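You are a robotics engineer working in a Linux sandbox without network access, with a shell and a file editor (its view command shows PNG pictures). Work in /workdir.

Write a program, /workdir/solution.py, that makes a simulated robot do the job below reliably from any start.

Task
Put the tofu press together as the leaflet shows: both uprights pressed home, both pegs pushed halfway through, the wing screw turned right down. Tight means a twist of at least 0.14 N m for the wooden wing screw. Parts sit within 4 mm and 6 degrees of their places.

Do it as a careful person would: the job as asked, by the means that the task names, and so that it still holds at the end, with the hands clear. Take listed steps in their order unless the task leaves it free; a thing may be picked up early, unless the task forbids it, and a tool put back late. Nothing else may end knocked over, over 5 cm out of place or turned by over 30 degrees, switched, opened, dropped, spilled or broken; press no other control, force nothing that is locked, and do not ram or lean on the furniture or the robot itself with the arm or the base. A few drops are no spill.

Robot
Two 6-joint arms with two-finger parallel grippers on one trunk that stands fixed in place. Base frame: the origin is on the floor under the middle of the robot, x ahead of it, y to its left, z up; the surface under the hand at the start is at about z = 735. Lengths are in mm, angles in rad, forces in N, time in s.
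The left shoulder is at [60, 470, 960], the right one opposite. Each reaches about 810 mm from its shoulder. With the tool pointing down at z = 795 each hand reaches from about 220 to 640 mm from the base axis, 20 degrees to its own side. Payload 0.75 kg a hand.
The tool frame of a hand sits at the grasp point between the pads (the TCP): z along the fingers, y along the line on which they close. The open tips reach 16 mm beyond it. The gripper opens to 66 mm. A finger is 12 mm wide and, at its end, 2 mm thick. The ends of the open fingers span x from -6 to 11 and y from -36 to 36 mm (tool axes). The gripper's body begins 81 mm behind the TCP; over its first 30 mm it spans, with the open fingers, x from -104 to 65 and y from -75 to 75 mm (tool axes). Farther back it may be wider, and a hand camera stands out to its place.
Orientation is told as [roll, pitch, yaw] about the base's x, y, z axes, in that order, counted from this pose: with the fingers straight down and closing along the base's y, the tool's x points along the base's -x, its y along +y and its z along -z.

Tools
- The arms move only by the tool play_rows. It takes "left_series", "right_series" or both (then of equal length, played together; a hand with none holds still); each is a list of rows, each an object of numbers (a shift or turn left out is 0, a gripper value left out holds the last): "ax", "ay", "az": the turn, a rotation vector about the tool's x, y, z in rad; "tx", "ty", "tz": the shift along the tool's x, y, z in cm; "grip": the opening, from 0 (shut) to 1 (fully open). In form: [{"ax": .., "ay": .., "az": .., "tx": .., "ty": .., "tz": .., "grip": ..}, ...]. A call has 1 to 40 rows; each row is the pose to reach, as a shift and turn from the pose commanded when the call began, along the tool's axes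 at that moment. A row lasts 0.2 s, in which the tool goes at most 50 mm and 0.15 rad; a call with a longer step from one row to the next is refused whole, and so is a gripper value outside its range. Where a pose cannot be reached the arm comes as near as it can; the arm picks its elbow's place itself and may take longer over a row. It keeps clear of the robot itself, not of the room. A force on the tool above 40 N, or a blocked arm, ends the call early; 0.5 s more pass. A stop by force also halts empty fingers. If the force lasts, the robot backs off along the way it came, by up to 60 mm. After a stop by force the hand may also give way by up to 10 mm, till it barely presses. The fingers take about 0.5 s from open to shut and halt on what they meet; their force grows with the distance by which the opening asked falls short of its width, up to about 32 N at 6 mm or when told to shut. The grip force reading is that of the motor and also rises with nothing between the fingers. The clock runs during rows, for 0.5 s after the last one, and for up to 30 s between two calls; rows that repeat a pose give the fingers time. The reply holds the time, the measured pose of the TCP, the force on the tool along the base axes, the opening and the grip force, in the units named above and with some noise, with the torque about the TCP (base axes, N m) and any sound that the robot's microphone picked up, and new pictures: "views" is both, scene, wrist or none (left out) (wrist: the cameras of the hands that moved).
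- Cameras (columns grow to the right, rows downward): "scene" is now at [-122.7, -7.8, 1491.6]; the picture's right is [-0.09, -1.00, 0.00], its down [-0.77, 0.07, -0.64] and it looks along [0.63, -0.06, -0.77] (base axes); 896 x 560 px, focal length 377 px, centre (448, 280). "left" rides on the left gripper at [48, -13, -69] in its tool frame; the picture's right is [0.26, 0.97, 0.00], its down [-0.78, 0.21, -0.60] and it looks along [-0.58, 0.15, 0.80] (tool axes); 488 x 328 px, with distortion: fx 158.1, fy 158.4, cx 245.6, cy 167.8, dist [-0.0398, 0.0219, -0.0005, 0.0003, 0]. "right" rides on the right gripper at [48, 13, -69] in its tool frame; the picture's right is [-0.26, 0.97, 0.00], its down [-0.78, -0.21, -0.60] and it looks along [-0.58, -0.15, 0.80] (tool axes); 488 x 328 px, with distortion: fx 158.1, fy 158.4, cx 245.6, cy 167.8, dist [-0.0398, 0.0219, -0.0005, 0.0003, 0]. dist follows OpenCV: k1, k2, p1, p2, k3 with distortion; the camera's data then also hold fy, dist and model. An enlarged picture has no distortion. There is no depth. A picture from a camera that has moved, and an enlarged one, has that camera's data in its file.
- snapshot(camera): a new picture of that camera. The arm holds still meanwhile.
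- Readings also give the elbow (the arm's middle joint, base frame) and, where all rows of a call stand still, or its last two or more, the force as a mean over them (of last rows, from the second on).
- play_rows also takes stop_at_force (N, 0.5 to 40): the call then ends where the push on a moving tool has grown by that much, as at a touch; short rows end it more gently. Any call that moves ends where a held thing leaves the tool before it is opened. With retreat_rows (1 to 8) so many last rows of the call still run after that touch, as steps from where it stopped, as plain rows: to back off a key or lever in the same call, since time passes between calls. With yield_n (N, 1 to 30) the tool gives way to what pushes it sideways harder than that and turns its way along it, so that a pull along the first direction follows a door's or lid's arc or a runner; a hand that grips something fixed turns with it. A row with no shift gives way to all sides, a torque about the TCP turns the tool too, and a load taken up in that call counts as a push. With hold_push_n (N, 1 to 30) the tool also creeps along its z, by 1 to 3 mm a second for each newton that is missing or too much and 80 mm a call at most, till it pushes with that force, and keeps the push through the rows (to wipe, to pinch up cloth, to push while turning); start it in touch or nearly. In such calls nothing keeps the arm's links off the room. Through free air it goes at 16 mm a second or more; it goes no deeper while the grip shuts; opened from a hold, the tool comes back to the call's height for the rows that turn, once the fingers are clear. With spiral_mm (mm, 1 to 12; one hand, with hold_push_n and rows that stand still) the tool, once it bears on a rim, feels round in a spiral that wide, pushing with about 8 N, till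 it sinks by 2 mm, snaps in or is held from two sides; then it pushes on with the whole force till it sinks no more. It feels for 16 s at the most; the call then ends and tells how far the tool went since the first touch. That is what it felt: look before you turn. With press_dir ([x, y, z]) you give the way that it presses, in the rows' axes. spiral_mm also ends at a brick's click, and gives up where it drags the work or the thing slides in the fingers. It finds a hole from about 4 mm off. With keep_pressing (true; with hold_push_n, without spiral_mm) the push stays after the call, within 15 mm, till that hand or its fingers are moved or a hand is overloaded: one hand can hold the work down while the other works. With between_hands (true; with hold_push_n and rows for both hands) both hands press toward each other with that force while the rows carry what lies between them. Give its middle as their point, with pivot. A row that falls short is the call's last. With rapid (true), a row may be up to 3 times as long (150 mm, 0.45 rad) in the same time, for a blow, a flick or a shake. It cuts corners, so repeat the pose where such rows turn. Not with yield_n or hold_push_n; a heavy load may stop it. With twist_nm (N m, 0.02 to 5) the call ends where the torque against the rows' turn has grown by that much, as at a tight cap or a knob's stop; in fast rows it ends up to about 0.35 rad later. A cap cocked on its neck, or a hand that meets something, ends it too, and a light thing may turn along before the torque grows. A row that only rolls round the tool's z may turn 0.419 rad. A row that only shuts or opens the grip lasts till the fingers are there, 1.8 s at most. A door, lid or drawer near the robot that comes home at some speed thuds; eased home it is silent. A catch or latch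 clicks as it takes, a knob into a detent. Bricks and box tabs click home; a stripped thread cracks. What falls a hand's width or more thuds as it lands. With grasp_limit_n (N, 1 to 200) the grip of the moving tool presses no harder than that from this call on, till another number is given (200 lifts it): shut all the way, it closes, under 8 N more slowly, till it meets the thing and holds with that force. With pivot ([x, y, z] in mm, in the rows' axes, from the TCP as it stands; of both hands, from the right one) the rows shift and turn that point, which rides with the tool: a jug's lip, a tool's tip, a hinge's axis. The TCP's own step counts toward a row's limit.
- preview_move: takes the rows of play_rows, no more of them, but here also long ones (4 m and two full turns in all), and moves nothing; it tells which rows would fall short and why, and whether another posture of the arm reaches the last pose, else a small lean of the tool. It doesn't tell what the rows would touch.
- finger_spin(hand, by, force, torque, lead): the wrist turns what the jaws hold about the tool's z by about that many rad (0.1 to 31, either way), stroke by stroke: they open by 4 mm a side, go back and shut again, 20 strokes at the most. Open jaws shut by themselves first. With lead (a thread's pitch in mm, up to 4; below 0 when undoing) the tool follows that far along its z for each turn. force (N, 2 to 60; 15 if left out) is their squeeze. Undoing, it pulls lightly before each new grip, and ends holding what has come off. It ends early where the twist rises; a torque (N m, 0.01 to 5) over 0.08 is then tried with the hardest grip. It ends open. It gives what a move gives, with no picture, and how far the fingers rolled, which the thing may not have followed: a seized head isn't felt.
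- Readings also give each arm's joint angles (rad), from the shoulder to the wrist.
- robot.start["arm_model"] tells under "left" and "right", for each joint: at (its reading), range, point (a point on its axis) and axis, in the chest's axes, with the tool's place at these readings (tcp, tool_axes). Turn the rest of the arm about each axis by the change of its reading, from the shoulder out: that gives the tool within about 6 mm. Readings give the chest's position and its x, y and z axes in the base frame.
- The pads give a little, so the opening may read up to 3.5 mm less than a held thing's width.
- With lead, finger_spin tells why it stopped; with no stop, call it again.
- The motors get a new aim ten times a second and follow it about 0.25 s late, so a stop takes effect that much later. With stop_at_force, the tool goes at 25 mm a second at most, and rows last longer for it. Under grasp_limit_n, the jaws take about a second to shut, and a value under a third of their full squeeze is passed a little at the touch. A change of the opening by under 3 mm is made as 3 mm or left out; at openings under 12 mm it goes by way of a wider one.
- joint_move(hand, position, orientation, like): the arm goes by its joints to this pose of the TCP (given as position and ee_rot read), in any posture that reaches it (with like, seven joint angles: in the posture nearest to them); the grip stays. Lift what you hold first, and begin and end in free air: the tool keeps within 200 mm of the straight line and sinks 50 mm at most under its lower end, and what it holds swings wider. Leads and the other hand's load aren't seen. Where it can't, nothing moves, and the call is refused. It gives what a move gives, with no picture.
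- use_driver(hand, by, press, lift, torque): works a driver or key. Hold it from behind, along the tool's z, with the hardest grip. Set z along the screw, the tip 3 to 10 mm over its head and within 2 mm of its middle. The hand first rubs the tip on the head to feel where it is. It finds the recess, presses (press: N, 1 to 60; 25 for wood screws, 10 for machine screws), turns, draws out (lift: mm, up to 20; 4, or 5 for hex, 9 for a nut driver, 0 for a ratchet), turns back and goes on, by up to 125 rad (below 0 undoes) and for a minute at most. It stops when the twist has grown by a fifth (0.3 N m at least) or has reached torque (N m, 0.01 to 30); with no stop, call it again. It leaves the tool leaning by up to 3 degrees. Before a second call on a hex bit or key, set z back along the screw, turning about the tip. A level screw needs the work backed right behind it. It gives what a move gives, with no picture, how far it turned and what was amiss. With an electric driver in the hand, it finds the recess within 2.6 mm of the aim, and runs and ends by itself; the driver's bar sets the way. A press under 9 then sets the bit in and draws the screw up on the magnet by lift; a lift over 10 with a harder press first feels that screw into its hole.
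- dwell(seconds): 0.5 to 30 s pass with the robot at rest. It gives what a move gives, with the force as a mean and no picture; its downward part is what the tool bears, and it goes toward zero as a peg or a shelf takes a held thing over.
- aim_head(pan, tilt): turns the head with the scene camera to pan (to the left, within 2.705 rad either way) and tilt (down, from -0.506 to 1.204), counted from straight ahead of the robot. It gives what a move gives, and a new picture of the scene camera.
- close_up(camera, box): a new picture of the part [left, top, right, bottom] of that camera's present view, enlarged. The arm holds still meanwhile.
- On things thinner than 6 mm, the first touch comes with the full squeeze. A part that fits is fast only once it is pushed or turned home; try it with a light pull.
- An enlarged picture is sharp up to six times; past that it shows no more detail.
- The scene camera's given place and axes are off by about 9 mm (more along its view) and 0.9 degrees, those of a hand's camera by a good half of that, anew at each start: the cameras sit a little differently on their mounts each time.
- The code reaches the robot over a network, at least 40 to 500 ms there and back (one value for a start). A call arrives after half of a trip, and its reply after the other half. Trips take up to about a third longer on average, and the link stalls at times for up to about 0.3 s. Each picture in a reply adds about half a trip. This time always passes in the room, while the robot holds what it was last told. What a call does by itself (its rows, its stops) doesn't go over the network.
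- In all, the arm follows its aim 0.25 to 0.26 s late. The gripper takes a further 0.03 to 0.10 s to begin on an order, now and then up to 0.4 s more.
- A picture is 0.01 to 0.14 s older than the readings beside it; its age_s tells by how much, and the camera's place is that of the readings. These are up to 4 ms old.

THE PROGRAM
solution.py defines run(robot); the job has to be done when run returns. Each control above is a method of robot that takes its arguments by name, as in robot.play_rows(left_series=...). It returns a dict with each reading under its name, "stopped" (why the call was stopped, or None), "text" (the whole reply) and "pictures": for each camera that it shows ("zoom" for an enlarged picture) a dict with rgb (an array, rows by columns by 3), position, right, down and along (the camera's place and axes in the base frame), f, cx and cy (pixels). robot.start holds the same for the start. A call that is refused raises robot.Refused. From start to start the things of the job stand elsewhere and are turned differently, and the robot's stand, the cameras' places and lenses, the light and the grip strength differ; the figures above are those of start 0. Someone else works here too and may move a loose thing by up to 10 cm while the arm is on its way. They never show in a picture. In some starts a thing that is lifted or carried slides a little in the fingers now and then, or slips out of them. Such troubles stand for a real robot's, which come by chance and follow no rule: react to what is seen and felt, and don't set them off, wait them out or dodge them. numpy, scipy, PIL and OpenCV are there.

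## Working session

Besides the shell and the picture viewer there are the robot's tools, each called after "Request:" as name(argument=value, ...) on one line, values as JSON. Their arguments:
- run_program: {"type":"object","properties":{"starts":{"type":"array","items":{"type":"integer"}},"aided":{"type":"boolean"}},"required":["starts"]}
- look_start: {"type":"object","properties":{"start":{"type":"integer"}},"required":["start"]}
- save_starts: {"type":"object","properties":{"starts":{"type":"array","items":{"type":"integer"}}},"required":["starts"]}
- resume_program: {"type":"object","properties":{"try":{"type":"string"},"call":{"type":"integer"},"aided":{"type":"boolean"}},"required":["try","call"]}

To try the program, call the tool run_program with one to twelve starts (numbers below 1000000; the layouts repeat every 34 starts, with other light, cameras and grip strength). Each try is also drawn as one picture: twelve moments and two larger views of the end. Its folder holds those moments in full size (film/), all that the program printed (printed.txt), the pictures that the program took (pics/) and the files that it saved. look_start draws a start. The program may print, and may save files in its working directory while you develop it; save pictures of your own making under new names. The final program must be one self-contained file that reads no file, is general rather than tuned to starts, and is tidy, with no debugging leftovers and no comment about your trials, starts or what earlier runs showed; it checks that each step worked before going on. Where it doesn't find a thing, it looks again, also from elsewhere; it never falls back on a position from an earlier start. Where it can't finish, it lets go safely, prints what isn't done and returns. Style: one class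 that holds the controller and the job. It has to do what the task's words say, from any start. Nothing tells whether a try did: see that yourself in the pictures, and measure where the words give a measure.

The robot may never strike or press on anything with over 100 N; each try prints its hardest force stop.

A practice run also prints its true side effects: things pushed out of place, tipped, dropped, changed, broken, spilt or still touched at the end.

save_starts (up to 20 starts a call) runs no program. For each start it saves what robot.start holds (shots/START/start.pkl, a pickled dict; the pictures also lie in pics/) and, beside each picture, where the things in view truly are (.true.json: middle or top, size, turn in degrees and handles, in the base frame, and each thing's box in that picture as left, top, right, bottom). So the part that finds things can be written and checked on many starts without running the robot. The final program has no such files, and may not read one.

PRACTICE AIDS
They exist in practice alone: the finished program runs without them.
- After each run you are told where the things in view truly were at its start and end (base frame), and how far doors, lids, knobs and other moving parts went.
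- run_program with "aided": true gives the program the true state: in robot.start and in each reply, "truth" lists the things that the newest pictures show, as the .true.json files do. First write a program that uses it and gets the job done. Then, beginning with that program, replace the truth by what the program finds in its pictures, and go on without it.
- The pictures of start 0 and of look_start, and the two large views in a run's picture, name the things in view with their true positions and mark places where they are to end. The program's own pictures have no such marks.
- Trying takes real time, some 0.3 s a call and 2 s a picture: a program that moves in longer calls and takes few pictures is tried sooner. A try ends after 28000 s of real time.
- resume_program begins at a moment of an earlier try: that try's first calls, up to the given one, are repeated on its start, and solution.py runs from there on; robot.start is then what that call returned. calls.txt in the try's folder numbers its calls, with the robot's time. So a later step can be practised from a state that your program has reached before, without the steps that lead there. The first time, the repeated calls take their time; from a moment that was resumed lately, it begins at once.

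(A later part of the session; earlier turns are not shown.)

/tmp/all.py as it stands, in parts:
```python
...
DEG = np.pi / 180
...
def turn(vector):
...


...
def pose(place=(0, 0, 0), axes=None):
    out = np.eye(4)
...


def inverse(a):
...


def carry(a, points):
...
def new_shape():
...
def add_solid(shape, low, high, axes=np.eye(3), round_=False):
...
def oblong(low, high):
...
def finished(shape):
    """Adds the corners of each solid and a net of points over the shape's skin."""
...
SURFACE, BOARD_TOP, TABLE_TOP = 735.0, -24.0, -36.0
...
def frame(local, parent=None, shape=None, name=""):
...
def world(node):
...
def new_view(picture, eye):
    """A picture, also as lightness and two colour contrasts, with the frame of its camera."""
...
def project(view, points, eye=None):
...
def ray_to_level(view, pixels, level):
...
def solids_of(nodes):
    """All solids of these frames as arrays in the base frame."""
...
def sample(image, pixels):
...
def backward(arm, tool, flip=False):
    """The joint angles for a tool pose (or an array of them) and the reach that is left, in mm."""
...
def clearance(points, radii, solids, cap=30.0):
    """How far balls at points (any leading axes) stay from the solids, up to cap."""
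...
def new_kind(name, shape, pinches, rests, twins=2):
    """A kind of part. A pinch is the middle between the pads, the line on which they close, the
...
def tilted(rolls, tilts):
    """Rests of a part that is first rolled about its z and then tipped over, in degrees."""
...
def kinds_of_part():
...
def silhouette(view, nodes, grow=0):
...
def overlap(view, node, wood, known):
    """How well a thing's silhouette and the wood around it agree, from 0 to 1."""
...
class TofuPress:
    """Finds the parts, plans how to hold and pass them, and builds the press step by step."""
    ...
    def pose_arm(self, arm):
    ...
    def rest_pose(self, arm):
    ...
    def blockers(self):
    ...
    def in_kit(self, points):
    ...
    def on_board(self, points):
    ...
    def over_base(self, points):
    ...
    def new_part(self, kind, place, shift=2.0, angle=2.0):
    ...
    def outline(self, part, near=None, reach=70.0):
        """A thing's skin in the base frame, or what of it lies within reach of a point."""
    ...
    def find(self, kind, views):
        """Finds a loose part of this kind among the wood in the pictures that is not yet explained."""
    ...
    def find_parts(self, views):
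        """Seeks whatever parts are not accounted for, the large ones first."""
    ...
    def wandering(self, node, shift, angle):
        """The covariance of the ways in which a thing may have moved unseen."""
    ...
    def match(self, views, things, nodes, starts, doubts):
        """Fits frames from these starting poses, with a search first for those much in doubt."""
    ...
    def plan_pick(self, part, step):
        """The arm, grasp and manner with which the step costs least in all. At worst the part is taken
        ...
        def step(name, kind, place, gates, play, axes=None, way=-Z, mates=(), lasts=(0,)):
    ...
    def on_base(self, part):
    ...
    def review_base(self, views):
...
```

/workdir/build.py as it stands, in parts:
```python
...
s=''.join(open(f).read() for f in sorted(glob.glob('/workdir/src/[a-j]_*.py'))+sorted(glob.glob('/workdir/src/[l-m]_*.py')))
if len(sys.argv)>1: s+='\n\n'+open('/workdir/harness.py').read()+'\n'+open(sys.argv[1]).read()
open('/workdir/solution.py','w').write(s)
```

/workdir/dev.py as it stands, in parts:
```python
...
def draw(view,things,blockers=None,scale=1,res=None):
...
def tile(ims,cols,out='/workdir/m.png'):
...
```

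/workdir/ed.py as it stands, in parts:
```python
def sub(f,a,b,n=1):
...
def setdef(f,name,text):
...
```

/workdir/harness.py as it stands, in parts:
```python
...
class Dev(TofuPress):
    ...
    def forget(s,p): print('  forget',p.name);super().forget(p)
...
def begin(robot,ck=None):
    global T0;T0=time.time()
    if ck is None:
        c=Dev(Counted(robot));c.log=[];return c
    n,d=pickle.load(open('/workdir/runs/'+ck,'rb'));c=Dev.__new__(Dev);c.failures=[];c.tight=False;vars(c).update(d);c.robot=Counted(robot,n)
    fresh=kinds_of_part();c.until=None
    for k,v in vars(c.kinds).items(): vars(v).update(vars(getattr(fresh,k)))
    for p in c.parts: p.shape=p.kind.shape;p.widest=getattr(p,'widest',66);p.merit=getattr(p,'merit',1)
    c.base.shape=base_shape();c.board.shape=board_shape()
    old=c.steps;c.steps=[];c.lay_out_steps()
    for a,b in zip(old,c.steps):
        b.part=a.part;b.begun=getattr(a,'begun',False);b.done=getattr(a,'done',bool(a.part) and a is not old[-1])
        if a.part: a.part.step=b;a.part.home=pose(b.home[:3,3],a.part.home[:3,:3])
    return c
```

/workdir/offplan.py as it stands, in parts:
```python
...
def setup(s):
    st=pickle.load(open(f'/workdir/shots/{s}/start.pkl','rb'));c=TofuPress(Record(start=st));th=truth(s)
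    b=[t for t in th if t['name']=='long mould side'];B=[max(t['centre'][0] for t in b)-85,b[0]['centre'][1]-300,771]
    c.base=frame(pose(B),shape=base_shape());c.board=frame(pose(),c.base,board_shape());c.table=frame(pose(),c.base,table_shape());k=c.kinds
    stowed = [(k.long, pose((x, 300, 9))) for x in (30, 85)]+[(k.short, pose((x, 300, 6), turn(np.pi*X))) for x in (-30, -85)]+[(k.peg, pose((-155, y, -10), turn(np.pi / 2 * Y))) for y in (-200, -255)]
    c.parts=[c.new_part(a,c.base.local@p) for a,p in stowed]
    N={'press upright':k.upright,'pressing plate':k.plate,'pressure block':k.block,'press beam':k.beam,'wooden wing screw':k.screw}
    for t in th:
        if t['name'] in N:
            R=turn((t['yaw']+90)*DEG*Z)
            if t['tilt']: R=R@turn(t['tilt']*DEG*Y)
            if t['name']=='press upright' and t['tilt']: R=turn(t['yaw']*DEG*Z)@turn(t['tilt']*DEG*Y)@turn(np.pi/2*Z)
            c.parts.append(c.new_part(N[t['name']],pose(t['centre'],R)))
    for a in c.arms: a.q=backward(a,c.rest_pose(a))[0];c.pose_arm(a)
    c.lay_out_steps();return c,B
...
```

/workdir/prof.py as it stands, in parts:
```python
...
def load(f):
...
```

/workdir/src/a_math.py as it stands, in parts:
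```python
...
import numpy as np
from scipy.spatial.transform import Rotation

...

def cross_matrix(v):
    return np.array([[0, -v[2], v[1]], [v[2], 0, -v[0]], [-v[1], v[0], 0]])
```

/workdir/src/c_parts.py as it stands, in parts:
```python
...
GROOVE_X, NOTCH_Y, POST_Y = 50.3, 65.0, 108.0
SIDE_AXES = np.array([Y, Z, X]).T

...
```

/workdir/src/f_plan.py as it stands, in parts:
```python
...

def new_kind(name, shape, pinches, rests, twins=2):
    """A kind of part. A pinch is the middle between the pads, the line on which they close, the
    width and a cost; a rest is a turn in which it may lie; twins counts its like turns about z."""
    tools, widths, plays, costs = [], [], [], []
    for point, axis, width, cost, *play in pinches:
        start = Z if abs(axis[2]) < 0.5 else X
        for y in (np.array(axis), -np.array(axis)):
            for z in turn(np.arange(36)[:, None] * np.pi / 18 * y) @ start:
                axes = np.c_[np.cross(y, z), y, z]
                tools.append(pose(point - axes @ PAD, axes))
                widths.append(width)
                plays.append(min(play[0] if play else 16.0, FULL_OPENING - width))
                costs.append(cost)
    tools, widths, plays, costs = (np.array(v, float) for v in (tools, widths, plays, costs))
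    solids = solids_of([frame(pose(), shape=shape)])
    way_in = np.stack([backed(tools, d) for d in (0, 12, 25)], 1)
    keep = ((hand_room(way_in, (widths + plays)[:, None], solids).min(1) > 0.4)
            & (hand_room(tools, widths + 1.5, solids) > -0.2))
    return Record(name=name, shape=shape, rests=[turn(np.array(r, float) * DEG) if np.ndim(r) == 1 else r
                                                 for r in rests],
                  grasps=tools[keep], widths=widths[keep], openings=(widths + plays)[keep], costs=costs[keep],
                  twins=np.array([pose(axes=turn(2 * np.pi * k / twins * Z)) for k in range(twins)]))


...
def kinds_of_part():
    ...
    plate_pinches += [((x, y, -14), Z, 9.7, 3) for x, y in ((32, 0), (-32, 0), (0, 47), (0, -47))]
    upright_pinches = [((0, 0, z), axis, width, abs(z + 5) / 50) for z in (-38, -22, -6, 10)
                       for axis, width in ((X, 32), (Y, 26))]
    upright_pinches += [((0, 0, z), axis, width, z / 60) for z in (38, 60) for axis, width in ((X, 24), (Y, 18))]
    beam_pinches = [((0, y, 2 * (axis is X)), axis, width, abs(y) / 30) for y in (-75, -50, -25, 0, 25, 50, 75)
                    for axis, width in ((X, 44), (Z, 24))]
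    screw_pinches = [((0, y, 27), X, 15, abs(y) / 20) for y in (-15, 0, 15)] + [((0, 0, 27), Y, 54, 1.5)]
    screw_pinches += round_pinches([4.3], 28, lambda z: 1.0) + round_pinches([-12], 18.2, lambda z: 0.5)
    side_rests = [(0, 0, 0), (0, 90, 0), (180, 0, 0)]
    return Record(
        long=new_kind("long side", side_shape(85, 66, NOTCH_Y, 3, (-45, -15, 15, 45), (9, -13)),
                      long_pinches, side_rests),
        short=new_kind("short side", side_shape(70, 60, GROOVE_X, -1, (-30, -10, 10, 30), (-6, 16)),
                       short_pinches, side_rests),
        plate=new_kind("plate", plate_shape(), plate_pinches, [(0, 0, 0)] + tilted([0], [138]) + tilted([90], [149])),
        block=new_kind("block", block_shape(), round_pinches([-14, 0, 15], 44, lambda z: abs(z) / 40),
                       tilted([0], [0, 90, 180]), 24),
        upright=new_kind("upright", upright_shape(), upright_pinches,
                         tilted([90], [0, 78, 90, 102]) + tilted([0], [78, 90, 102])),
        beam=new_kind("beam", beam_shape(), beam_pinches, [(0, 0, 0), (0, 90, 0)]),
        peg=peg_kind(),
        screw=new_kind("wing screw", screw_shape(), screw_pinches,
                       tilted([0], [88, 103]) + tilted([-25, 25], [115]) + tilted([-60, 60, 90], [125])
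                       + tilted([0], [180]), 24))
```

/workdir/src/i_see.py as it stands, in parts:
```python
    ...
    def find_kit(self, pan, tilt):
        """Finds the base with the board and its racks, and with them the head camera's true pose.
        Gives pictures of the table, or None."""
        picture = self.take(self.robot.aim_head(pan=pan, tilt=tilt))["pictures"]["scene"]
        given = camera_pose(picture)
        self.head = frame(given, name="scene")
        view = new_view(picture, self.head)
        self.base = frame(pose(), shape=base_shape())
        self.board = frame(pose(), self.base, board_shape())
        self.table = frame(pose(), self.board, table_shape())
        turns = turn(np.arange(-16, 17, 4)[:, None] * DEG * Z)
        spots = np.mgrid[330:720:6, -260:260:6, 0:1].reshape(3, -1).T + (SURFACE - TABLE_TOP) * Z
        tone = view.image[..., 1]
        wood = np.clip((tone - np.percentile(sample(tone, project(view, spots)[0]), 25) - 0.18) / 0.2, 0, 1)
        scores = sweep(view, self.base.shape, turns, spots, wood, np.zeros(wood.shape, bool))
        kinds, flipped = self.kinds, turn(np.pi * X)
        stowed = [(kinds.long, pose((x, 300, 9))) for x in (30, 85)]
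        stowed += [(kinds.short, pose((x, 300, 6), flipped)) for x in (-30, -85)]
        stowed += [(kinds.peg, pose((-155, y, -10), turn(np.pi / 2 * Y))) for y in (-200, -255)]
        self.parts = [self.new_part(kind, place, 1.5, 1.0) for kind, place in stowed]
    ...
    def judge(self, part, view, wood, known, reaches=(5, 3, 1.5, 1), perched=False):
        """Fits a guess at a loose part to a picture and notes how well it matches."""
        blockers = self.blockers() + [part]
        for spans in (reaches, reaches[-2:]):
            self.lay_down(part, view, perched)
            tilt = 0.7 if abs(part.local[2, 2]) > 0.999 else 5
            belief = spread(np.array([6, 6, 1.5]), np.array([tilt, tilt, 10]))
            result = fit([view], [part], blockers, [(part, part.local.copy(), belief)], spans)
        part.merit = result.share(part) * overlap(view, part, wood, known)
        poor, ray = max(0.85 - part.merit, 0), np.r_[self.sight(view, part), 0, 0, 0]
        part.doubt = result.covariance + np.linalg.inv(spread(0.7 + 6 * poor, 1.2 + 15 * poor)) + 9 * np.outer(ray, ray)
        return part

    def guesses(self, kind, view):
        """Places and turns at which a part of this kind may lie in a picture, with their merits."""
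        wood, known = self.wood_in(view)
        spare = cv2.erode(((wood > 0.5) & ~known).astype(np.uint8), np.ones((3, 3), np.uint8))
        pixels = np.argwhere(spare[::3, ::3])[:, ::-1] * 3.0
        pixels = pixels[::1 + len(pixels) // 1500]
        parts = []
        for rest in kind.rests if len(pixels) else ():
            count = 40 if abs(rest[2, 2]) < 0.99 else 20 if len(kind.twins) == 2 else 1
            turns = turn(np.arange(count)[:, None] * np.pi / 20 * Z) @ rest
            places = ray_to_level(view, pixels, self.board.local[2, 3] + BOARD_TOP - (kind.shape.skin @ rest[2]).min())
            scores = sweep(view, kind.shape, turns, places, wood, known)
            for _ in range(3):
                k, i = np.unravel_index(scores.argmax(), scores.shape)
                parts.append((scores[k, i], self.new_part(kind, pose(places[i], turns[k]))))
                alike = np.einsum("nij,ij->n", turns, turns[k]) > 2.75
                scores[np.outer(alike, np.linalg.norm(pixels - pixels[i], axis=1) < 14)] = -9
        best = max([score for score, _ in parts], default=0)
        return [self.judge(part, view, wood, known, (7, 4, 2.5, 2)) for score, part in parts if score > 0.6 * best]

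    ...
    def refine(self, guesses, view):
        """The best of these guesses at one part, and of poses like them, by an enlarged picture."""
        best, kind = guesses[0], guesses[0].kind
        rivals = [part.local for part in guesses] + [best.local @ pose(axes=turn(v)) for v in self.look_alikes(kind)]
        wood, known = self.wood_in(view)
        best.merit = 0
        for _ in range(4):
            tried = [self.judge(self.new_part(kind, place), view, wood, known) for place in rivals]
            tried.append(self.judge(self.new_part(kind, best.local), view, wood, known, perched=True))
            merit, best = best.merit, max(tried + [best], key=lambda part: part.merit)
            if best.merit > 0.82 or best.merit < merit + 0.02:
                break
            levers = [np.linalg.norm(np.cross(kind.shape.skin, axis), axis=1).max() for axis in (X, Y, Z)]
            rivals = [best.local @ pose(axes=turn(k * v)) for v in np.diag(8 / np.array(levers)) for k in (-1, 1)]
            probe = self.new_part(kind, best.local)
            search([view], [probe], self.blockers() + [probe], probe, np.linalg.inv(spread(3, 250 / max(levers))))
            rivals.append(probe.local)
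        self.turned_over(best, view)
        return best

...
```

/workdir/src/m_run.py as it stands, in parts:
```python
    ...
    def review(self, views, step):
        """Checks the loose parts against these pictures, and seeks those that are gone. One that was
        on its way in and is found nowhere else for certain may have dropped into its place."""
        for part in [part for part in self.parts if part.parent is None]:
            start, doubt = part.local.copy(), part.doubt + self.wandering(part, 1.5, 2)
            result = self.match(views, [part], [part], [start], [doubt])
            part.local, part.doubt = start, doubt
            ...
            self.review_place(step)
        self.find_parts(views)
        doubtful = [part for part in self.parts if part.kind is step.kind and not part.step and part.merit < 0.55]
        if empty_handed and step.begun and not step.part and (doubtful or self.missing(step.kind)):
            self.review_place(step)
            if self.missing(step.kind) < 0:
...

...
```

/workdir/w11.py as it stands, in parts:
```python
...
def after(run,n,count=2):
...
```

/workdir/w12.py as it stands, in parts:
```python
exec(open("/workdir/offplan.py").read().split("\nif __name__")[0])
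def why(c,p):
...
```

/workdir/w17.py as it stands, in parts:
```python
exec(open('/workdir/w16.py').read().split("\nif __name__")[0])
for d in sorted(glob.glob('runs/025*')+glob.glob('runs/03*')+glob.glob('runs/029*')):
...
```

```bash
cd /workdir; export OMP_NUM_THREADS=1 OPENBLAS_NUM_THREADS=1; cat > /tmp/e3.py <<'E'
from ed import *
setdef('i','wood_in','''
    def usual_colour(self, view, points):
        """The colour that a picture mostly has at these points, or None if it shows too few of them."""
        pixels = project(view, points)[0]
        pixels = pixels[((pixels > 0) & (pixels < view.size)).all(1)]
        return np.percentile(sample(view.image, pixels), 35, axis=0) if len(pixels) > 8 else None

    def woodiness(self, view):
        """Where a picture is redder than the board or, where that is lost in the glare, as yellow and lighter."""
        plain = self.usual_colour(view, self.on_board(level_net((-210, 110), (-440, 440), BOARD_TOP, 20)))
        plain = np.percentile(view.image, (50, 10, 10), axis=(0, 1)).diagonal() if plain is None else plain
        light, red, yellow = np.moveaxis(view.image - plain, 2, 0)
        glaring = np.minimum((light - 0.36) / 0.1, (yellow + 0.06) / 0.08)
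        return np.clip(np.maximum((red + 0.5 * yellow - 0.19) / 0.18, glaring), 0, 1).astype(np.float32)

    def wood_in(self, view, kind):
        """Where a picture has the colour of a kind of part, and where that tells nothing."""
        wood, nodes = self.woodiness(view), [node for node in self.blockers() if node is not self.board]
        grid = np.mgrid[0:view.size[1], 0:view.size[0]][::-1].transpose(1, 2, 0)
        x, y, _ = np.moveaxis(carry(inverse(self.board.local), ray_to_level(view, grid, SURFACE)), 2, 0)
        beyond = (x < -252) | (x > np.interp(y, STRIPS, self.table.fronts)) | (np.abs(y) > 585)
        dark = self.usual_colour(view, self.in_kit(level_net((-80, 80), (-130, 130), 0, 10)))
        if kind.pale and dark is not None:
            paler = np.clip((dark[1] - view.image[..., 1] - 0.14) / 0.1, 0, 1)
            wood = np.where(silhouette(view, [self.base], 3), wood * paler, wood).astype(np.float32)
            nodes = [node for node in nodes if node is not self.base]
        return wood, beyond | silhouette(view, nodes, 2)

    def note_clutter(self, views):
        """Notes, strip by strip, how far the table behind the board is free of other things."""
        depths = np.arange(128, 220, 3)
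        points = self.on_board(np.stack(np.broadcast_arrays(depths[:, None], STRIPS, TABLE_TOP), -1))
        taken = np.zeros(points.shape[:2], bool)
        for view in views:
            pixels = project(view, points)[0]
            other = self.woodiness(view) * ~silhouette(view, [self.base] + self.parts, 4)
            taken |= (sample(other, pixels) > 0.5) & ((pixels > 0) & (pixels < view.size)).all(-1)
        fronts = np.where(taken, depths[:, None], depths[-1]).min(0)
        self.table.fronts = minimum_filter1d(fronts, 5) - 3
        self.table.shape = table_shape(self.table.fronts)
''')
sub('a','from scipy.spatial','from scipy.ndimage import minimum_filter1d\nfrom scipy.spatial')
sub('a','def cross_matrix','''def level_net(xs, ys, level, step):
    """Points all over a level oblong."""
    return np.mgrid[xs[0]:xs[1]:step, ys[0]:ys[1]:step, 0:1].reshape(3, -1).T + level * Z


def cross_matrix''')
setdef('c','table_shape','''
def table_shape(fronts):
    """The table with the leaflet, and with room for what else lies beside the board or, in each
    strip, from so far behind it."""
    s = new_shape()
    add_solid(s, (-600, -900, TABLE_TOP - 40), (600, 900, TABLE_TOP))
    add_solid(s, (165, -240, TABLE_TOP), (330, 240, 240))
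    add_solid(s, (-600, 560, TABLE_TOP), (500, 900, 10))
    for ys, xs in zip(STRIPS.reshape(-1, 5), fronts.reshape(-1, 5)):
        add_solid(s, (max(xs.min() + 10, 140), ys[0] - 6, TABLE_TOP), (500, ys[-1] + 6, 10))
    return finished(s)
''')
sub('c','SIDE_AXES = ','STRIPS = np.arange(-594, 600, 12)\nSIDE_AXES = ')
sub('i','''        self.table = frame(pose(), self.board, table_shape())
''','''        self.table = frame(pose(), self.board)
        self.table.fronts = np.full(len(STRIPS), 130)
''')
sub('i','spots = np.mgrid[330:720:6, -260:260:6, 0:1].reshape(3, -1).T + (SURFACE - TABLE_TOP) * Z','spots = level_net((330, 720), (-260, 260), SURFACE - TABLE_TOP, 6)')
sub('i','wood, known = self.wood_in(view)','wood, known = self.wood_in(view, kind)',0)
sub('i','''            places = ray_to_level(view, pixels, self.board.local[2, 3] + BOARD_TOP - (kind.shape.skin @ rest[2]).min())
''','''            level = self.base.local[2, 3] - (kind.shape.skin @ rest[2]).min()
            places = ray_to_level(view, pixels, level)
            places = np.where(self.over_base(places)[:, None], places, ray_to_level(view, pixels, level + BOARD_TOP))
''')
sub('f','def new_kind(name, shape, pinches, rests, twins=2):','def new_kind(name, shape, pinches, rests, twins=2, pale=False):')
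sub('f','Record(name=name, shape=shape, rests=[turn(np.array(r, float) * DEG) if np.ndim(r) == 1 else r\n                                                 for r in rests],','Record(name=name, shape=shape, pale=pale,\n                  rests=[turn(np.array(r, float) * DEG) if np.ndim(r) == 1 else r for r in rests],')
sub('f','long_pinches, side_rests)','long_pinches, side_rests, pale=True)')
sub('f','short_pinches, side_rests)','short_pinches, side_rests, pale=True)')
sub('f','plate_pinches, [(0, 0, 0)] + tilted([0], [138]) + tilted([90], [149])),','plate_pinches,\n                       [(0, 0, 0)] + tilted([0], [138]) + tilted([90], [149]), pale=True),')
sub('m','''        self.find_parts(views)
        for arm in self.arms:
            self.calibrate''','''        self.find_parts(views)
        self.note_clutter(views)
        for arm in self.arms:
            self.calibrate''')
sub('m','''doubtful = [part for part in self.parts if part.kind is step.kind and not part.step and part.merit < 0.55]''','''doubtful = [part for part in self.parts if part.kind is step.kind and not part.step
                    and (part.merit < 0.55 or self.on_base(part))]''')
sub('offplan.py','table_shape())','table_shape(np.full(100,130)))')
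sub('harness.py',"    old=c.steps;","    if not hasattr(c.table,'fronts'): c.table.fronts=np.full(100,130)\n    old=c.steps;")
E
PYTHONPATH=. python3 /tmp/e3.py; cat > w16.py <<'E'
exec(open('/workdir/w11.py').read().split("\nif __name__")[0])
import io,contextlib
_pics=pics
def pics(run):
    with contextlib.redirect_stdout(io.StringIO()): return _pics(run)
_K=kinds_of_part()
def state(run,n,clutter=True):
    c=ck(f'{run}/ck_{n}.pkl')
    for k,v in vars(c.kinds).items(): vars(v).update(vars(getattr(_K,k)))
    for a in c.arms:
        if a.held: c.forget(a.held);a.held=None
        a.q=backward(a,c.rest_pose(a))[0];c.pose_arm(a)
    c.failures=[];c.table.fronts=np.full(100,130)
    if clutter:
        f=min(int(s.split('_')[-1][:-4]) for s in glob.glob(f'/workdir/runs/{run}/ck_*.pkl'));d=state(run,f,False)
        d.note_clutter([new_view(p,d.head) for k,p in after(run,2)]);c.table.fronts=d.table.fronts;c.table.shape=d.table.shape
    return c
def masked(c,v,*a):
    w,k=c.wood_in(v,*a);im=v.rgb[...,::-1].astype(float)*.55;im[...,2]+=w*110*~k;im[k]=im[k]*.6+[60,0,0];return cv2.resize(im.clip(0,255).astype(np.uint8),None,fx=.6,fy=.6,interpolation=cv2.INTER_AREA)
if __name__=='__main__':
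    ims=[]
    for run,n in (('031_start137',88),('031_start147',90),('031_start141',734)):
        c=state(run,n)
        if n>700: c.parts=c.parts[2:]
        for k,p in after(run,n if n>34 else 3):
            v=new_view(p,c.head);ims.append(masked(c,v,c.kinds.long))
    tile(ims,2)
E
python3 w16.py
```

```text
(no output)
```

View /workdir/m.png

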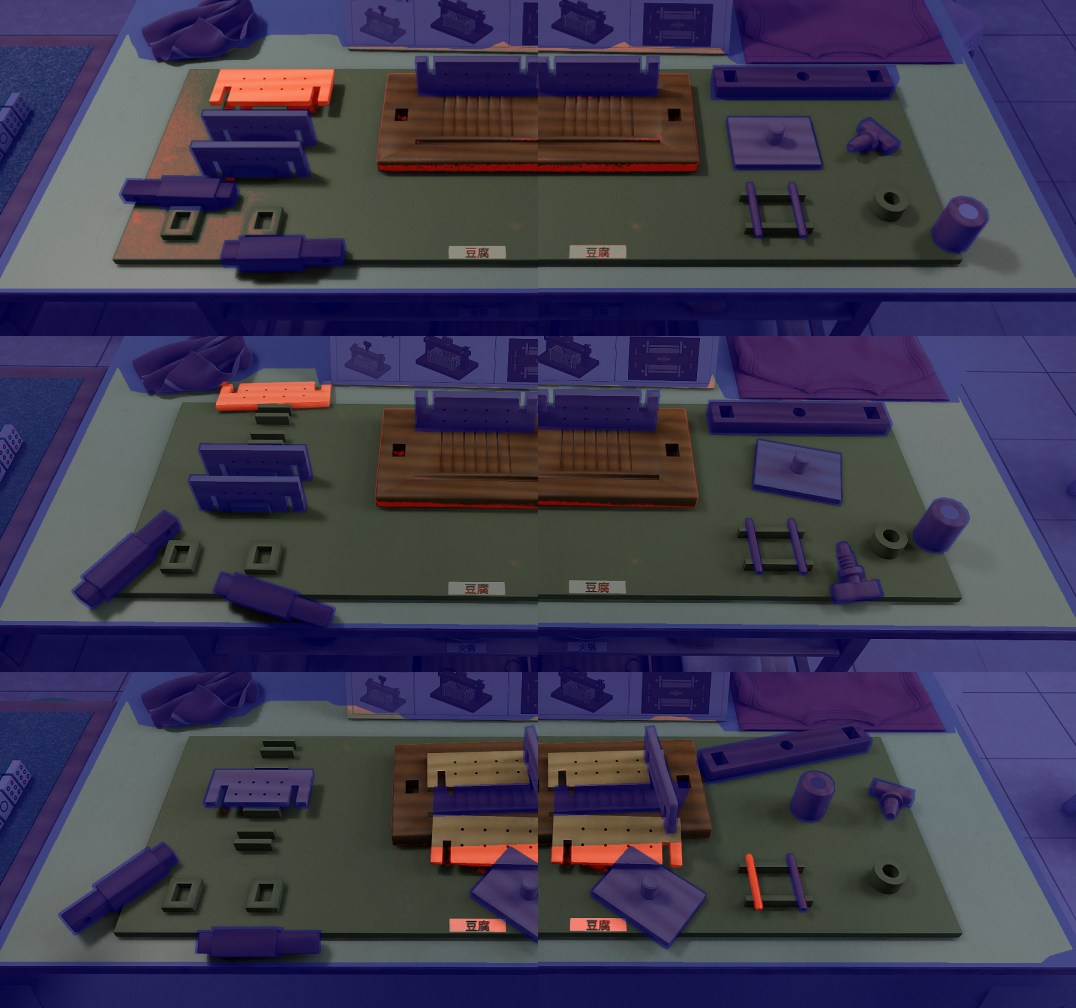

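```bash
cd /workdir; export OMP_NUM_THREADS=1 OPENBLAS_NUM_THREADS=1; cat > /tmp/e4.py <<'E'
from ed import *
setdef('i','usual_colour','''
    def woodiness(self, view):
        """Where a picture shows any wood, and where pale wood. Wood is redder than the board; in a glare
        it is hardly so, but much lighter."""
        pixels = project(view, self.on_board(level_net((-210, 110), (-440, 440), BOARD_TOP, 20)))[0]
        pixels = pixels[((pixels > 0) & (pixels < view.size)).all(1)]
        colours = sample(view.image, pixels) if len(pixels) > 8 else view.image.reshape(-1, 3)
        tones = colours[:, 1] + 0.5 * colours[:, 2]
        plain = np.median(colours[tones <= np.percentile(tones, 50 if len(pixels) > 8 else 20)], axis=0)
        light, red, yellow = np.moveaxis(view.image - plain, 2, 0)
        glaring = np.minimum((light - 0.36) / 0.1, np.minimum(red - 0.05, yellow + 0.03) / 0.06)
        wood = np.clip(np.maximum((red + 0.5 * yellow - 0.2) / 0.18, glaring), 0, 1)
        return wood, wood * np.clip(np.minimum(0.56 - red, light + 0.45) / 0.1, 0, 1)
@@@''')
import re
s=open('src/i_see.py').read();a=s.index('@@@');b=s.index('    def wood_in');open('src/i_see.py','w').write(s[:a]+'\n'+s[b:])
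sub('i','wood, nodes = self.woodiness(view), [node','(wood, pale), nodes = self.woodiness(view), [node')
sub('i','''        dark = self.usual_colour(view, self.in_kit(level_net((-80, 80), (-130, 130), 0, 10)))
        if kind.pale and dark is not None:
            paler = np.clip((dark[1] - view.image[..., 1] - 0.14) / 0.1, 0, 1)
            wood = np.where(silhouette(view, [self.base], 3), wood * paler, wood).astype(np.float32)
''','''        if kind.pale:
            wood = np.where(silhouette(view, [self.base], 3), pale, wood)
''')
sub('i','other = self.woodiness(view) *','other = self.woodiness(view)[0] *')
sub('i','depths = np.arange(128, 220, 3)','depths = np.arange(128, 206, 3)')
sub('i','''        fronts = np.where(taken, depths[:, None], depths[-1]).min(0)
''','''        fronts = np.where(taken, depths[:, None], np.where(np.abs(STRIPS) < 230, 160, depths[-1])).min(0)
''')
E
PYTHONPATH=. python3 /tmp/e4.py; python3 w16.py
```

```text
(no output)
```

View /workdir/m.png

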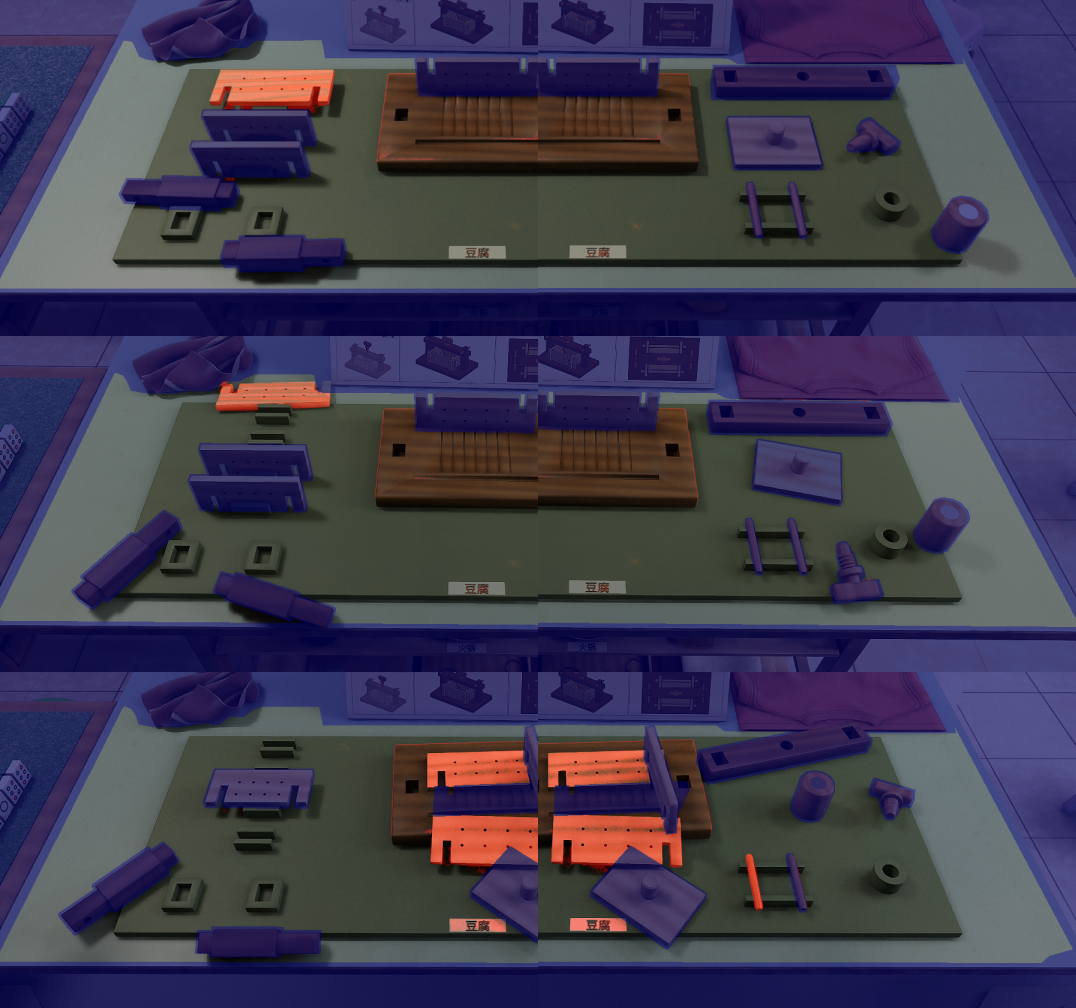

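```bash
cd /workdir; for r in 137 138 141 147; do echo $r $(grep -B1 "== ck .* trouble" runs/031_start$r/printed.txt | grep -v "^--" | paste - - | grep -i "slipped\|laid\|missed" | sed 's/:.*== ck / /; s/ trouble.*//' | tr '\n' ';'); done; cat > w18.py <<'E'
exec(open('/workdir/w16.py').read().split("\nif __name__")[0])
def emulate(c,run,n,views):
    P=pics(run);extra=[]
    for k in range(n+1,n+14):
        if k in P:
            p=load(P[k])
            if p['rgb'].shape[1]==896 and p['f']>1500: extra.append(new_view(p,c.head))
        elif k>n+6: break
    def picture(eye,points,margin=12):
        lens=c.lenses['scene'];local=carry(inverse(world(eye)),points);px=lens.centre+lens.f*local[:,:2]/local[:,2:];b=lens.f*margin/local[:,2:]
        low,high=(px-b).min(0),(px+b).max(0);size=lens.size*np.clip(((high-low)/lens.size).max(),1/6,.98);corner=(low+high-size)/2;k=896/size[0]
        f=lens.f*k;cen=(lens.centre-corner)*k;out=np.zeros((560,896,3),np.uint8)
        for j,v in enumerate(views+extra):
            s=v.f/f;M=np.array([[s,0,v.centre[0]-s*(cen[0]-.5)],[0,s,v.centre[1]-s*(cen[1]-.5)]])
            cv2.warpAffine(v.rgb,M,(896,560),out,cv2.INTER_CUBIC|cv2.WARP_INVERSE_MAP,cv2.BORDER_TRANSPARENT if j else cv2.BORDER_REPLICATE)
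        return new_view(dict(rgb=out,f=f,cx=cen[0],cy=cen[1]),eye)
    c.picture=picture
def case(run,n,name,drop=True):
    c=state(run,n);vs=[new_view(p,c.head) for k,p in after(run,n)];emulate(c,run,n,vs);kind=getattr(c.kinds,name)
    c.review_base(vs)
    for p in [p for p in c.parts if p.parent is None]:
        st,d=p.local.copy(),p.doubt+c.wandering(p,1.5,2);r=c.match(vs,[p],[p],[st],[d]);p.local=st
        if r.seen(p)>8 and r.share(p)<.5: c.forget(p)
    t0=time.time();p=c.find(kind,vs);o=f'{run[4:]} {n} {name} '
    if p is None: print(o,'NONE');return None
    c.parts.append(p);o+=f'{carry(inverse(c.base.local),p.local[:3,3]).round()} z{p.local[:3,2]} {p.merit:.2f} {time.time()-t0:.0f}s'
    st=next(s for s in c.steps if s.kind is kind and not s.done);pl=c.plan_pick(p,st);print(o,f'plan {pl.arm.side} {pl.cost:.0f} M{pl.way.cost} w{kind.widths[pl.index]}',flush=True)
    return draw(c.picture(c.head,c.outline(p),25),[p],c.blockers(),.42)
if __name__=='__main__':
    ims=[case('031_start'+a.split(':')[0] if len(a.split(':')[0])==3 else a.split(':')[0],int(a.split(':')[1]),a.split(':')[2]) for a in sys.argv[2:]]
    tile([i for i in ims if i is not None],4,sys.argv[1])
E
```

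```text
137 near long side 88;near long side 115;near long side 143;plate 218;block 278;left upright 344;right upright 414;beam 510;left peg 593;wing screw 720;
138 far long side 51;near long side 130;left short side 220;right short side 293;block 430;left upright 583;right upright 643;beam 724;left peg 807;wing screw 938;
141 far long side 51;near long side 120;left short side 178;plate 831;left peg 1257;
147 near long side 90;plate 193;block 252;left upright 320;right upright 391;left peg 491;
```

```bash
cd /workdir; export OMP_NUM_THREADS=1 OPENBLAS_NUM_THREADS=1; (python3 w18.py /tmp/a.png 137:88:long 137:115:long 137:143:long 147:90:long 138:51:long 138:130:long 138:220:short 138:293:short > /tmp/p0.txt 2>&1 & python3 w18.py /tmp/b.png 141:51:long 141:120:long 141:178:short 029_start106:85:long 137:593:peg 138:807:peg 141:1257:peg 147:491:peg > /tmp/p1.txt 2>&1; wait); cat /tmp/p0.txt /tmp/p1.txt; python3 -c "
import cv2,numpy as np
cv2.imwrite('m.png',np.vstack([cv2.imread('/tmp/a.png'),cv2.imread('/tmp/b.png')]))"
```

```text
start137 88 long [ 56. 301.  -1.] z[-1.    0.01 -0.01] 0.75 2s plan left 7 M0.0 w14.6
start137 115 long [ 67. 310. -15.] z[-0.99  0.1  -0.02] 0.62 3s plan left 9 M0.0 w14.6
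start137 143 long [ 55. 308.  -6.] z[-0.98  0.22 -0.01] 0.74 3s plan left 8 M0.0 w14.6
start147 90 long  NONE
start138 51 long [ 62. 311.   1.] z[0.84 0.   0.54] 0.81 4s plan left inf M0.0 w10.0
start138 130 long [-161.  120.  -10.] z[ 0.38 -0.92  0.07] 0.39 3s plan left 8 M0.0 w14.6
start138 220 short [-34. 301.   5.] z[ 0. -0. -1.] 0.88 1s plan left 2 M0.0 w10.0
start138 293 short [-117.  289.   -3.] z[ 1.   -0.05 -0.  ] 0.85 1s plan left 11 M0.0 w14.3
start141 51 long [ 62. 315.   0.] z[0.86 0.   0.52] 0.86 3s plan left inf M0.0 w10.0
start141 120 long [ 57. 308.  -3.] z[ 1.   -0.02 -0.  ] 0.86 2s plan left 7 M0.0 w14.6
start141 178 short [ -4. 309.  -2.] z[-1.  0.  0.] 0.82 2s plan left 12 M0.0 w14.3
start106 85 long [ 59. 293.  -2.] z[-1.    0.03  0.  ] 0.78 3s plan left 7 M0.0 w14.6
start137 593 peg [-167.   38.  -20.] z[-0.09 -1.   -0.02] 0.73 2s plan left 10 M6 w8.0
start138 807 peg [-124.   12.  -19.] z[-0.43 -0.9  -0.03] 0.82 1s plan left 10 M6 w8.0
start141 1257 peg [-162. -176.   -5.] z[ 1.   -0.01 -0.  ] 0.77 1s plan right 8 M0.0 w8.0
start147 491 peg [-145. -190.   -5.] z[ 1.   -0.01  0.  ] 0.64 1s plan right 5 M0.0 w8.0
```

View /workdir/m.png

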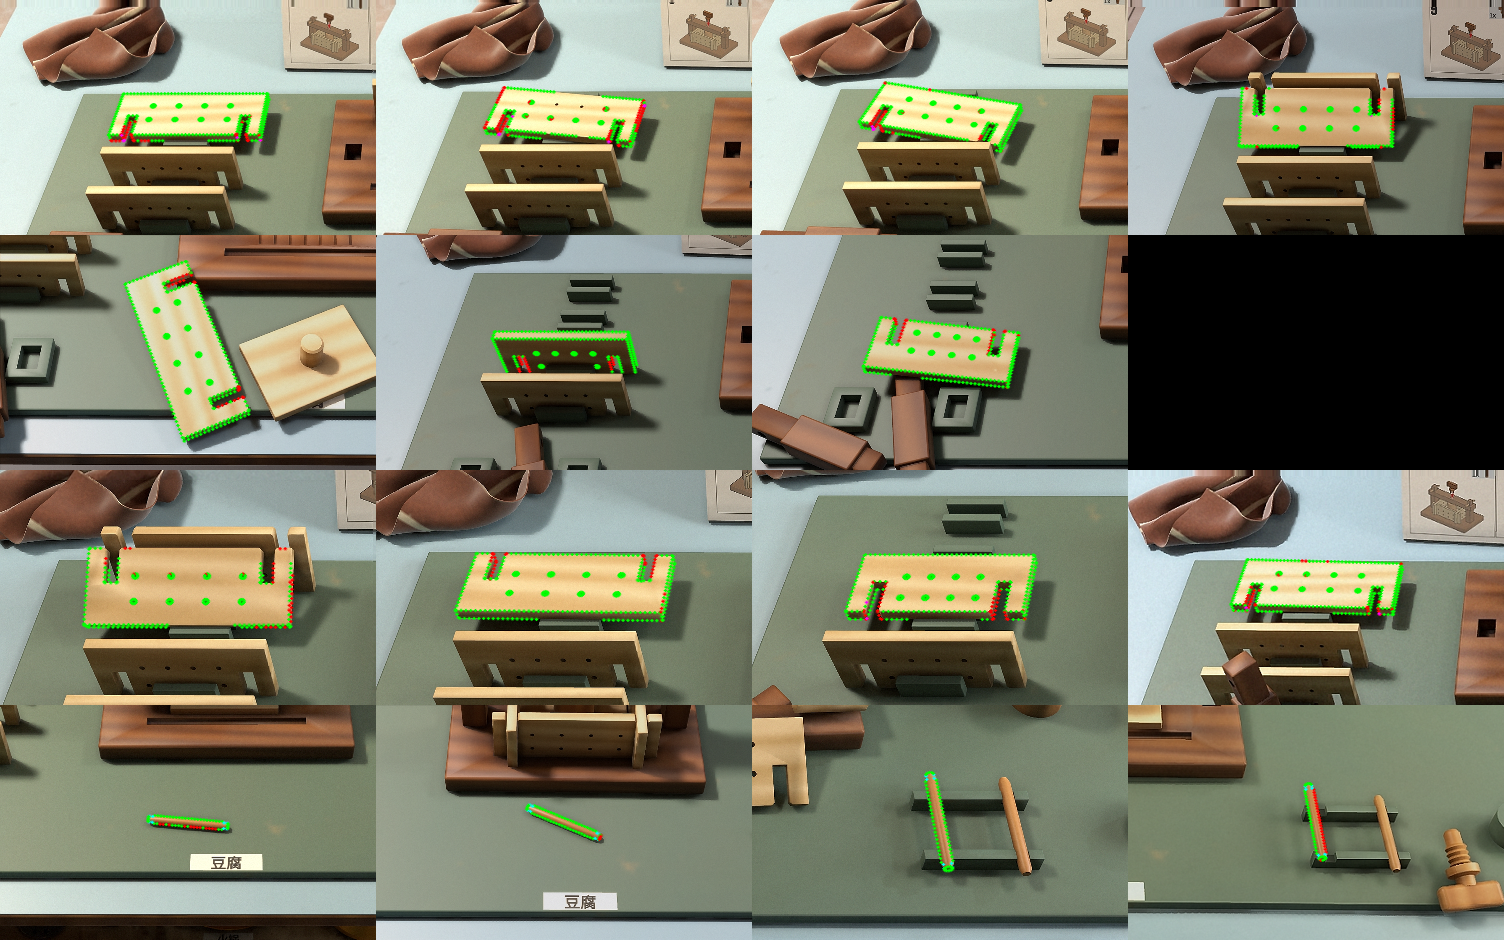

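```bash
cd /workdir; export OMP_NUM_THREADS=1 OPENBLAS_NUM_THREADS=1; cat > /tmp/e5.py <<'E'
from ed import *
sub('i','''            tried.append(self.judge(self.new_part(kind, best.local), view, wood, known, perched=True))
            merit, best = best.merit, max(tried + [best], key=lambda part: part.merit)
''','''            merit, best = best.merit, max(tried + [best], key=lambda part: part.merit)
            raised = self.judge(self.new_part(kind, best.local), view, wood, known, perched=True)
            best = max(best, raised, key=lambda part: part.merit)
''')
sub('i','''        part.merit = result.share(part) * overlap(view, part, wood, known)
''','''        sunk = -clearance(self.outline(part), 0, solids_of([self.board, self.base]), 1.0).min()
        part.merit = result.share(part) * overlap(view, part, wood, known) - 0.05 * np.clip(sunk - 2, 0, 3)
''')
E
PYTHONPATH=. python3 /tmp/e5.py; cat > w19.py <<'E'
exec(open('/workdir/w18.py').read().split("\nif __name__")[0])
J=TofuPress.judge
def judge(s,p,v,w,k,*a,**kw):
    r=J(s,p,v,w,k,*a,**kw)
    if r.merit>.12: print('   ',v.f//1,carry(inverse(s.base.local),p.local[:3,3]).round(),p.local[:3,2],f'{p.merit:.2f} ov {overlap(v,p,w,k):.2f}',kw)
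    global last;last=(s,v)
    return r
TofuPress.judge=judge
ims=[]
for a in (('031_start147',90,'long'),('031_start138',130,'long')):
    case(*a);ims.append(masked(*last,last[0].kinds.long))
tile(ims,2)
E
python3 w19.py | awk 'NR<14 || /start/ || (NR>30 && NR<40)'
```

```text
    1154.0 [123. 310.   8.] [0. 0. 1.] 0.14 ov 0.62 {}
    1154.0 [118. 301.   8.] [0. 0. 1.] 0.14 ov 0.61 {}
    1154.0 [143. 309. -16.] [1.   0.03 0.07] 0.19 ov 0.67 {}
    1154.0 [121. 307. -19.] [-1.   -0.09  0.01] 0.32 ov 0.66 {}
    1154.0 [136. 323. -17.] [ 1.   -0.06  0.05] 0.19 ov 0.60 {}
    1154.0 [ 87. 299.  10.] [-0.  0. -1.] 0.14 ov 0.59 {}
    2343.0 [120. 307. -18.] [-1.   -0.08  0.01] 0.25 ov 0.56 {}
    2343.0 [136. 323. -18.] [ 1.   -0.07  0.05] 0.15 ov 0.51 {}
    2343.0 [139. 308. -12.] [1.   0.04 0.05] 0.22 ov 0.55 {}
    2343.0 [ 89. 300.   8.] [-0.  0. -1.] 0.15 ov 0.51 {}
    2343.0 [ 90. 281.   8.] [ 0. -0. -1.] 0.13 ov 0.46 {}
    2343.0 [102. 302.  -2.] [-1.   -0.05  0.01] 0.22 ov 0.54 {'perched': True}
    2343.0 [123. 309. -19.] [-1.   -0.01  0.07] 0.23 ov 0.58 {}
start147 90 long  NONE
    2013.0 [-172.  117.    2.] [ 0.38 -0.93 -0.01] 0.16 ov 0.43 {}
    2013.0 [-172.  117.    1.] [ 0.38 -0.92  0.07] 0.14 ov 0.42 {}
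    2013.0 [-165.  119.   -4.] [ 0.39 -0.92  0.01] 0.26 ov 0.43 {}
    2013.0 [-161.  120.   -9.] [ 0.38 -0.92  0.07] 0.40 ov 0.43 {}
    2013.0 [-161.  120.   -9.] [ 0.38 -0.92  0.07] 0.40 ov 0.43 {'perched': True}
    2013.0 [-161.  120.   -9.] [ 0.38 -0.92  0.07] 0.40 ov 0.43 {}
    2013.0 [-161.  120.   -9.] [ 0.38 -0.92  0.07] 0.39 ov 0.43 {}
    2013.0 [-161.  120.  -10.] [ 0.38 -0.92  0.07] 0.39 ov 0.43 {}
    2013.0 [-161.  120.   -9.] [ 0.38 -0.92  0.07] 0.39 ov 0.43 {}
start138 130 long [-161.  120.   -9.] z[ 0.38 -0.92  0.07] 0.40 4s plan left 8 M0.0 w14.6
```

View /workdir/m.png

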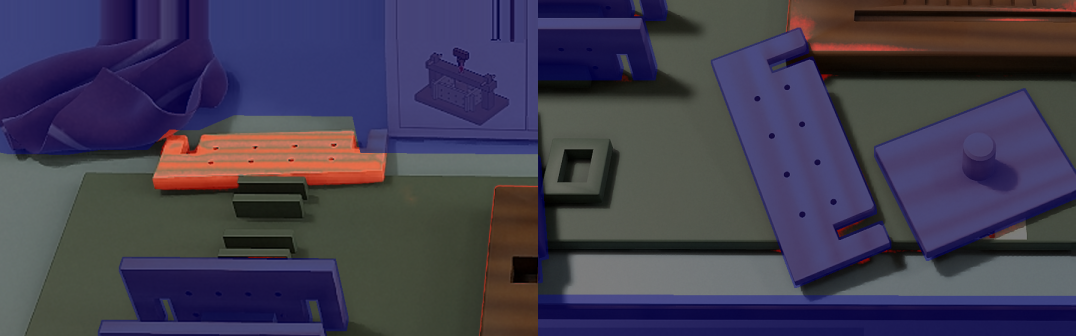

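```bash
cd /workdir; export OMP_NUM_THREADS=1 OPENBLAS_NUM_THREADS=1; sed -i 's/side_rests = \[(0, 0, 0), (0, 90, 0), (180, 0, 0)\]/side_rests = tilted([0], [0, 50, 73, 90, 107, 130, 180])/' src/f_plan.py; cat > w19.py <<'E'
exec(open('/workdir/w18.py').read().split("\nif __name__")[0])
a=case('031_start147',90,'long')
c=state('031_start138',130);vs=[new_view(p,c.head) for k,p in after('031_start138',130)]
c.parts=[p for p in c.parts if not(p.name=='long side' and p.parent is None)]
v=vs[0];px=project(v,c.in_kit([(-161+d,120+d*.4,-5) for d in range(-60,60,15)]+[(-120,200,-24),(-200,0,-24),(50,200,-24),(-100,400,-24)]))[0];print(np.c_[sample(v.image,px),sample(v.smooth,px)])
tile([masked(c,vs[0],c.kinds.long)]+([a] if a is not None else []),2)
E
python3 w19.py
```

```text
start147 90 long [134. 310. -23.] z[ 0.97  0.08 -0.24] 0.64 4s plan left inf M0.0 w10.0
[[  5.1    0.35   0.53 186.43 146.6   97.75]
 [  5.13   0.36   0.51 191.06 150.03 101.89]
 [  5.16   0.34   0.5  196.83 156.1  107.42]
 [  5.18   0.34   0.49 199.93 159.22 110.5 ]
 [  5.2    0.32   0.48 202.36 162.84 113.93]
 [  5.23   0.31   0.46 206.7  167.6  119.55]
 [  5.24   0.31   0.45 208.41 169.98 121.46]
 [  5.24   0.3    0.45 208.28 170.67 122.38]
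 [  4.93  -0.07   0.12 115.43 120.94 104.57]
 [  5.11   0.37   0.53 189.44 147.36  98.82]
 [  4.94  -0.08   0.14 117.03 123.62 104.55]
 [  5.07  -0.05   0.09 135.51 139.84 125.66]]
```

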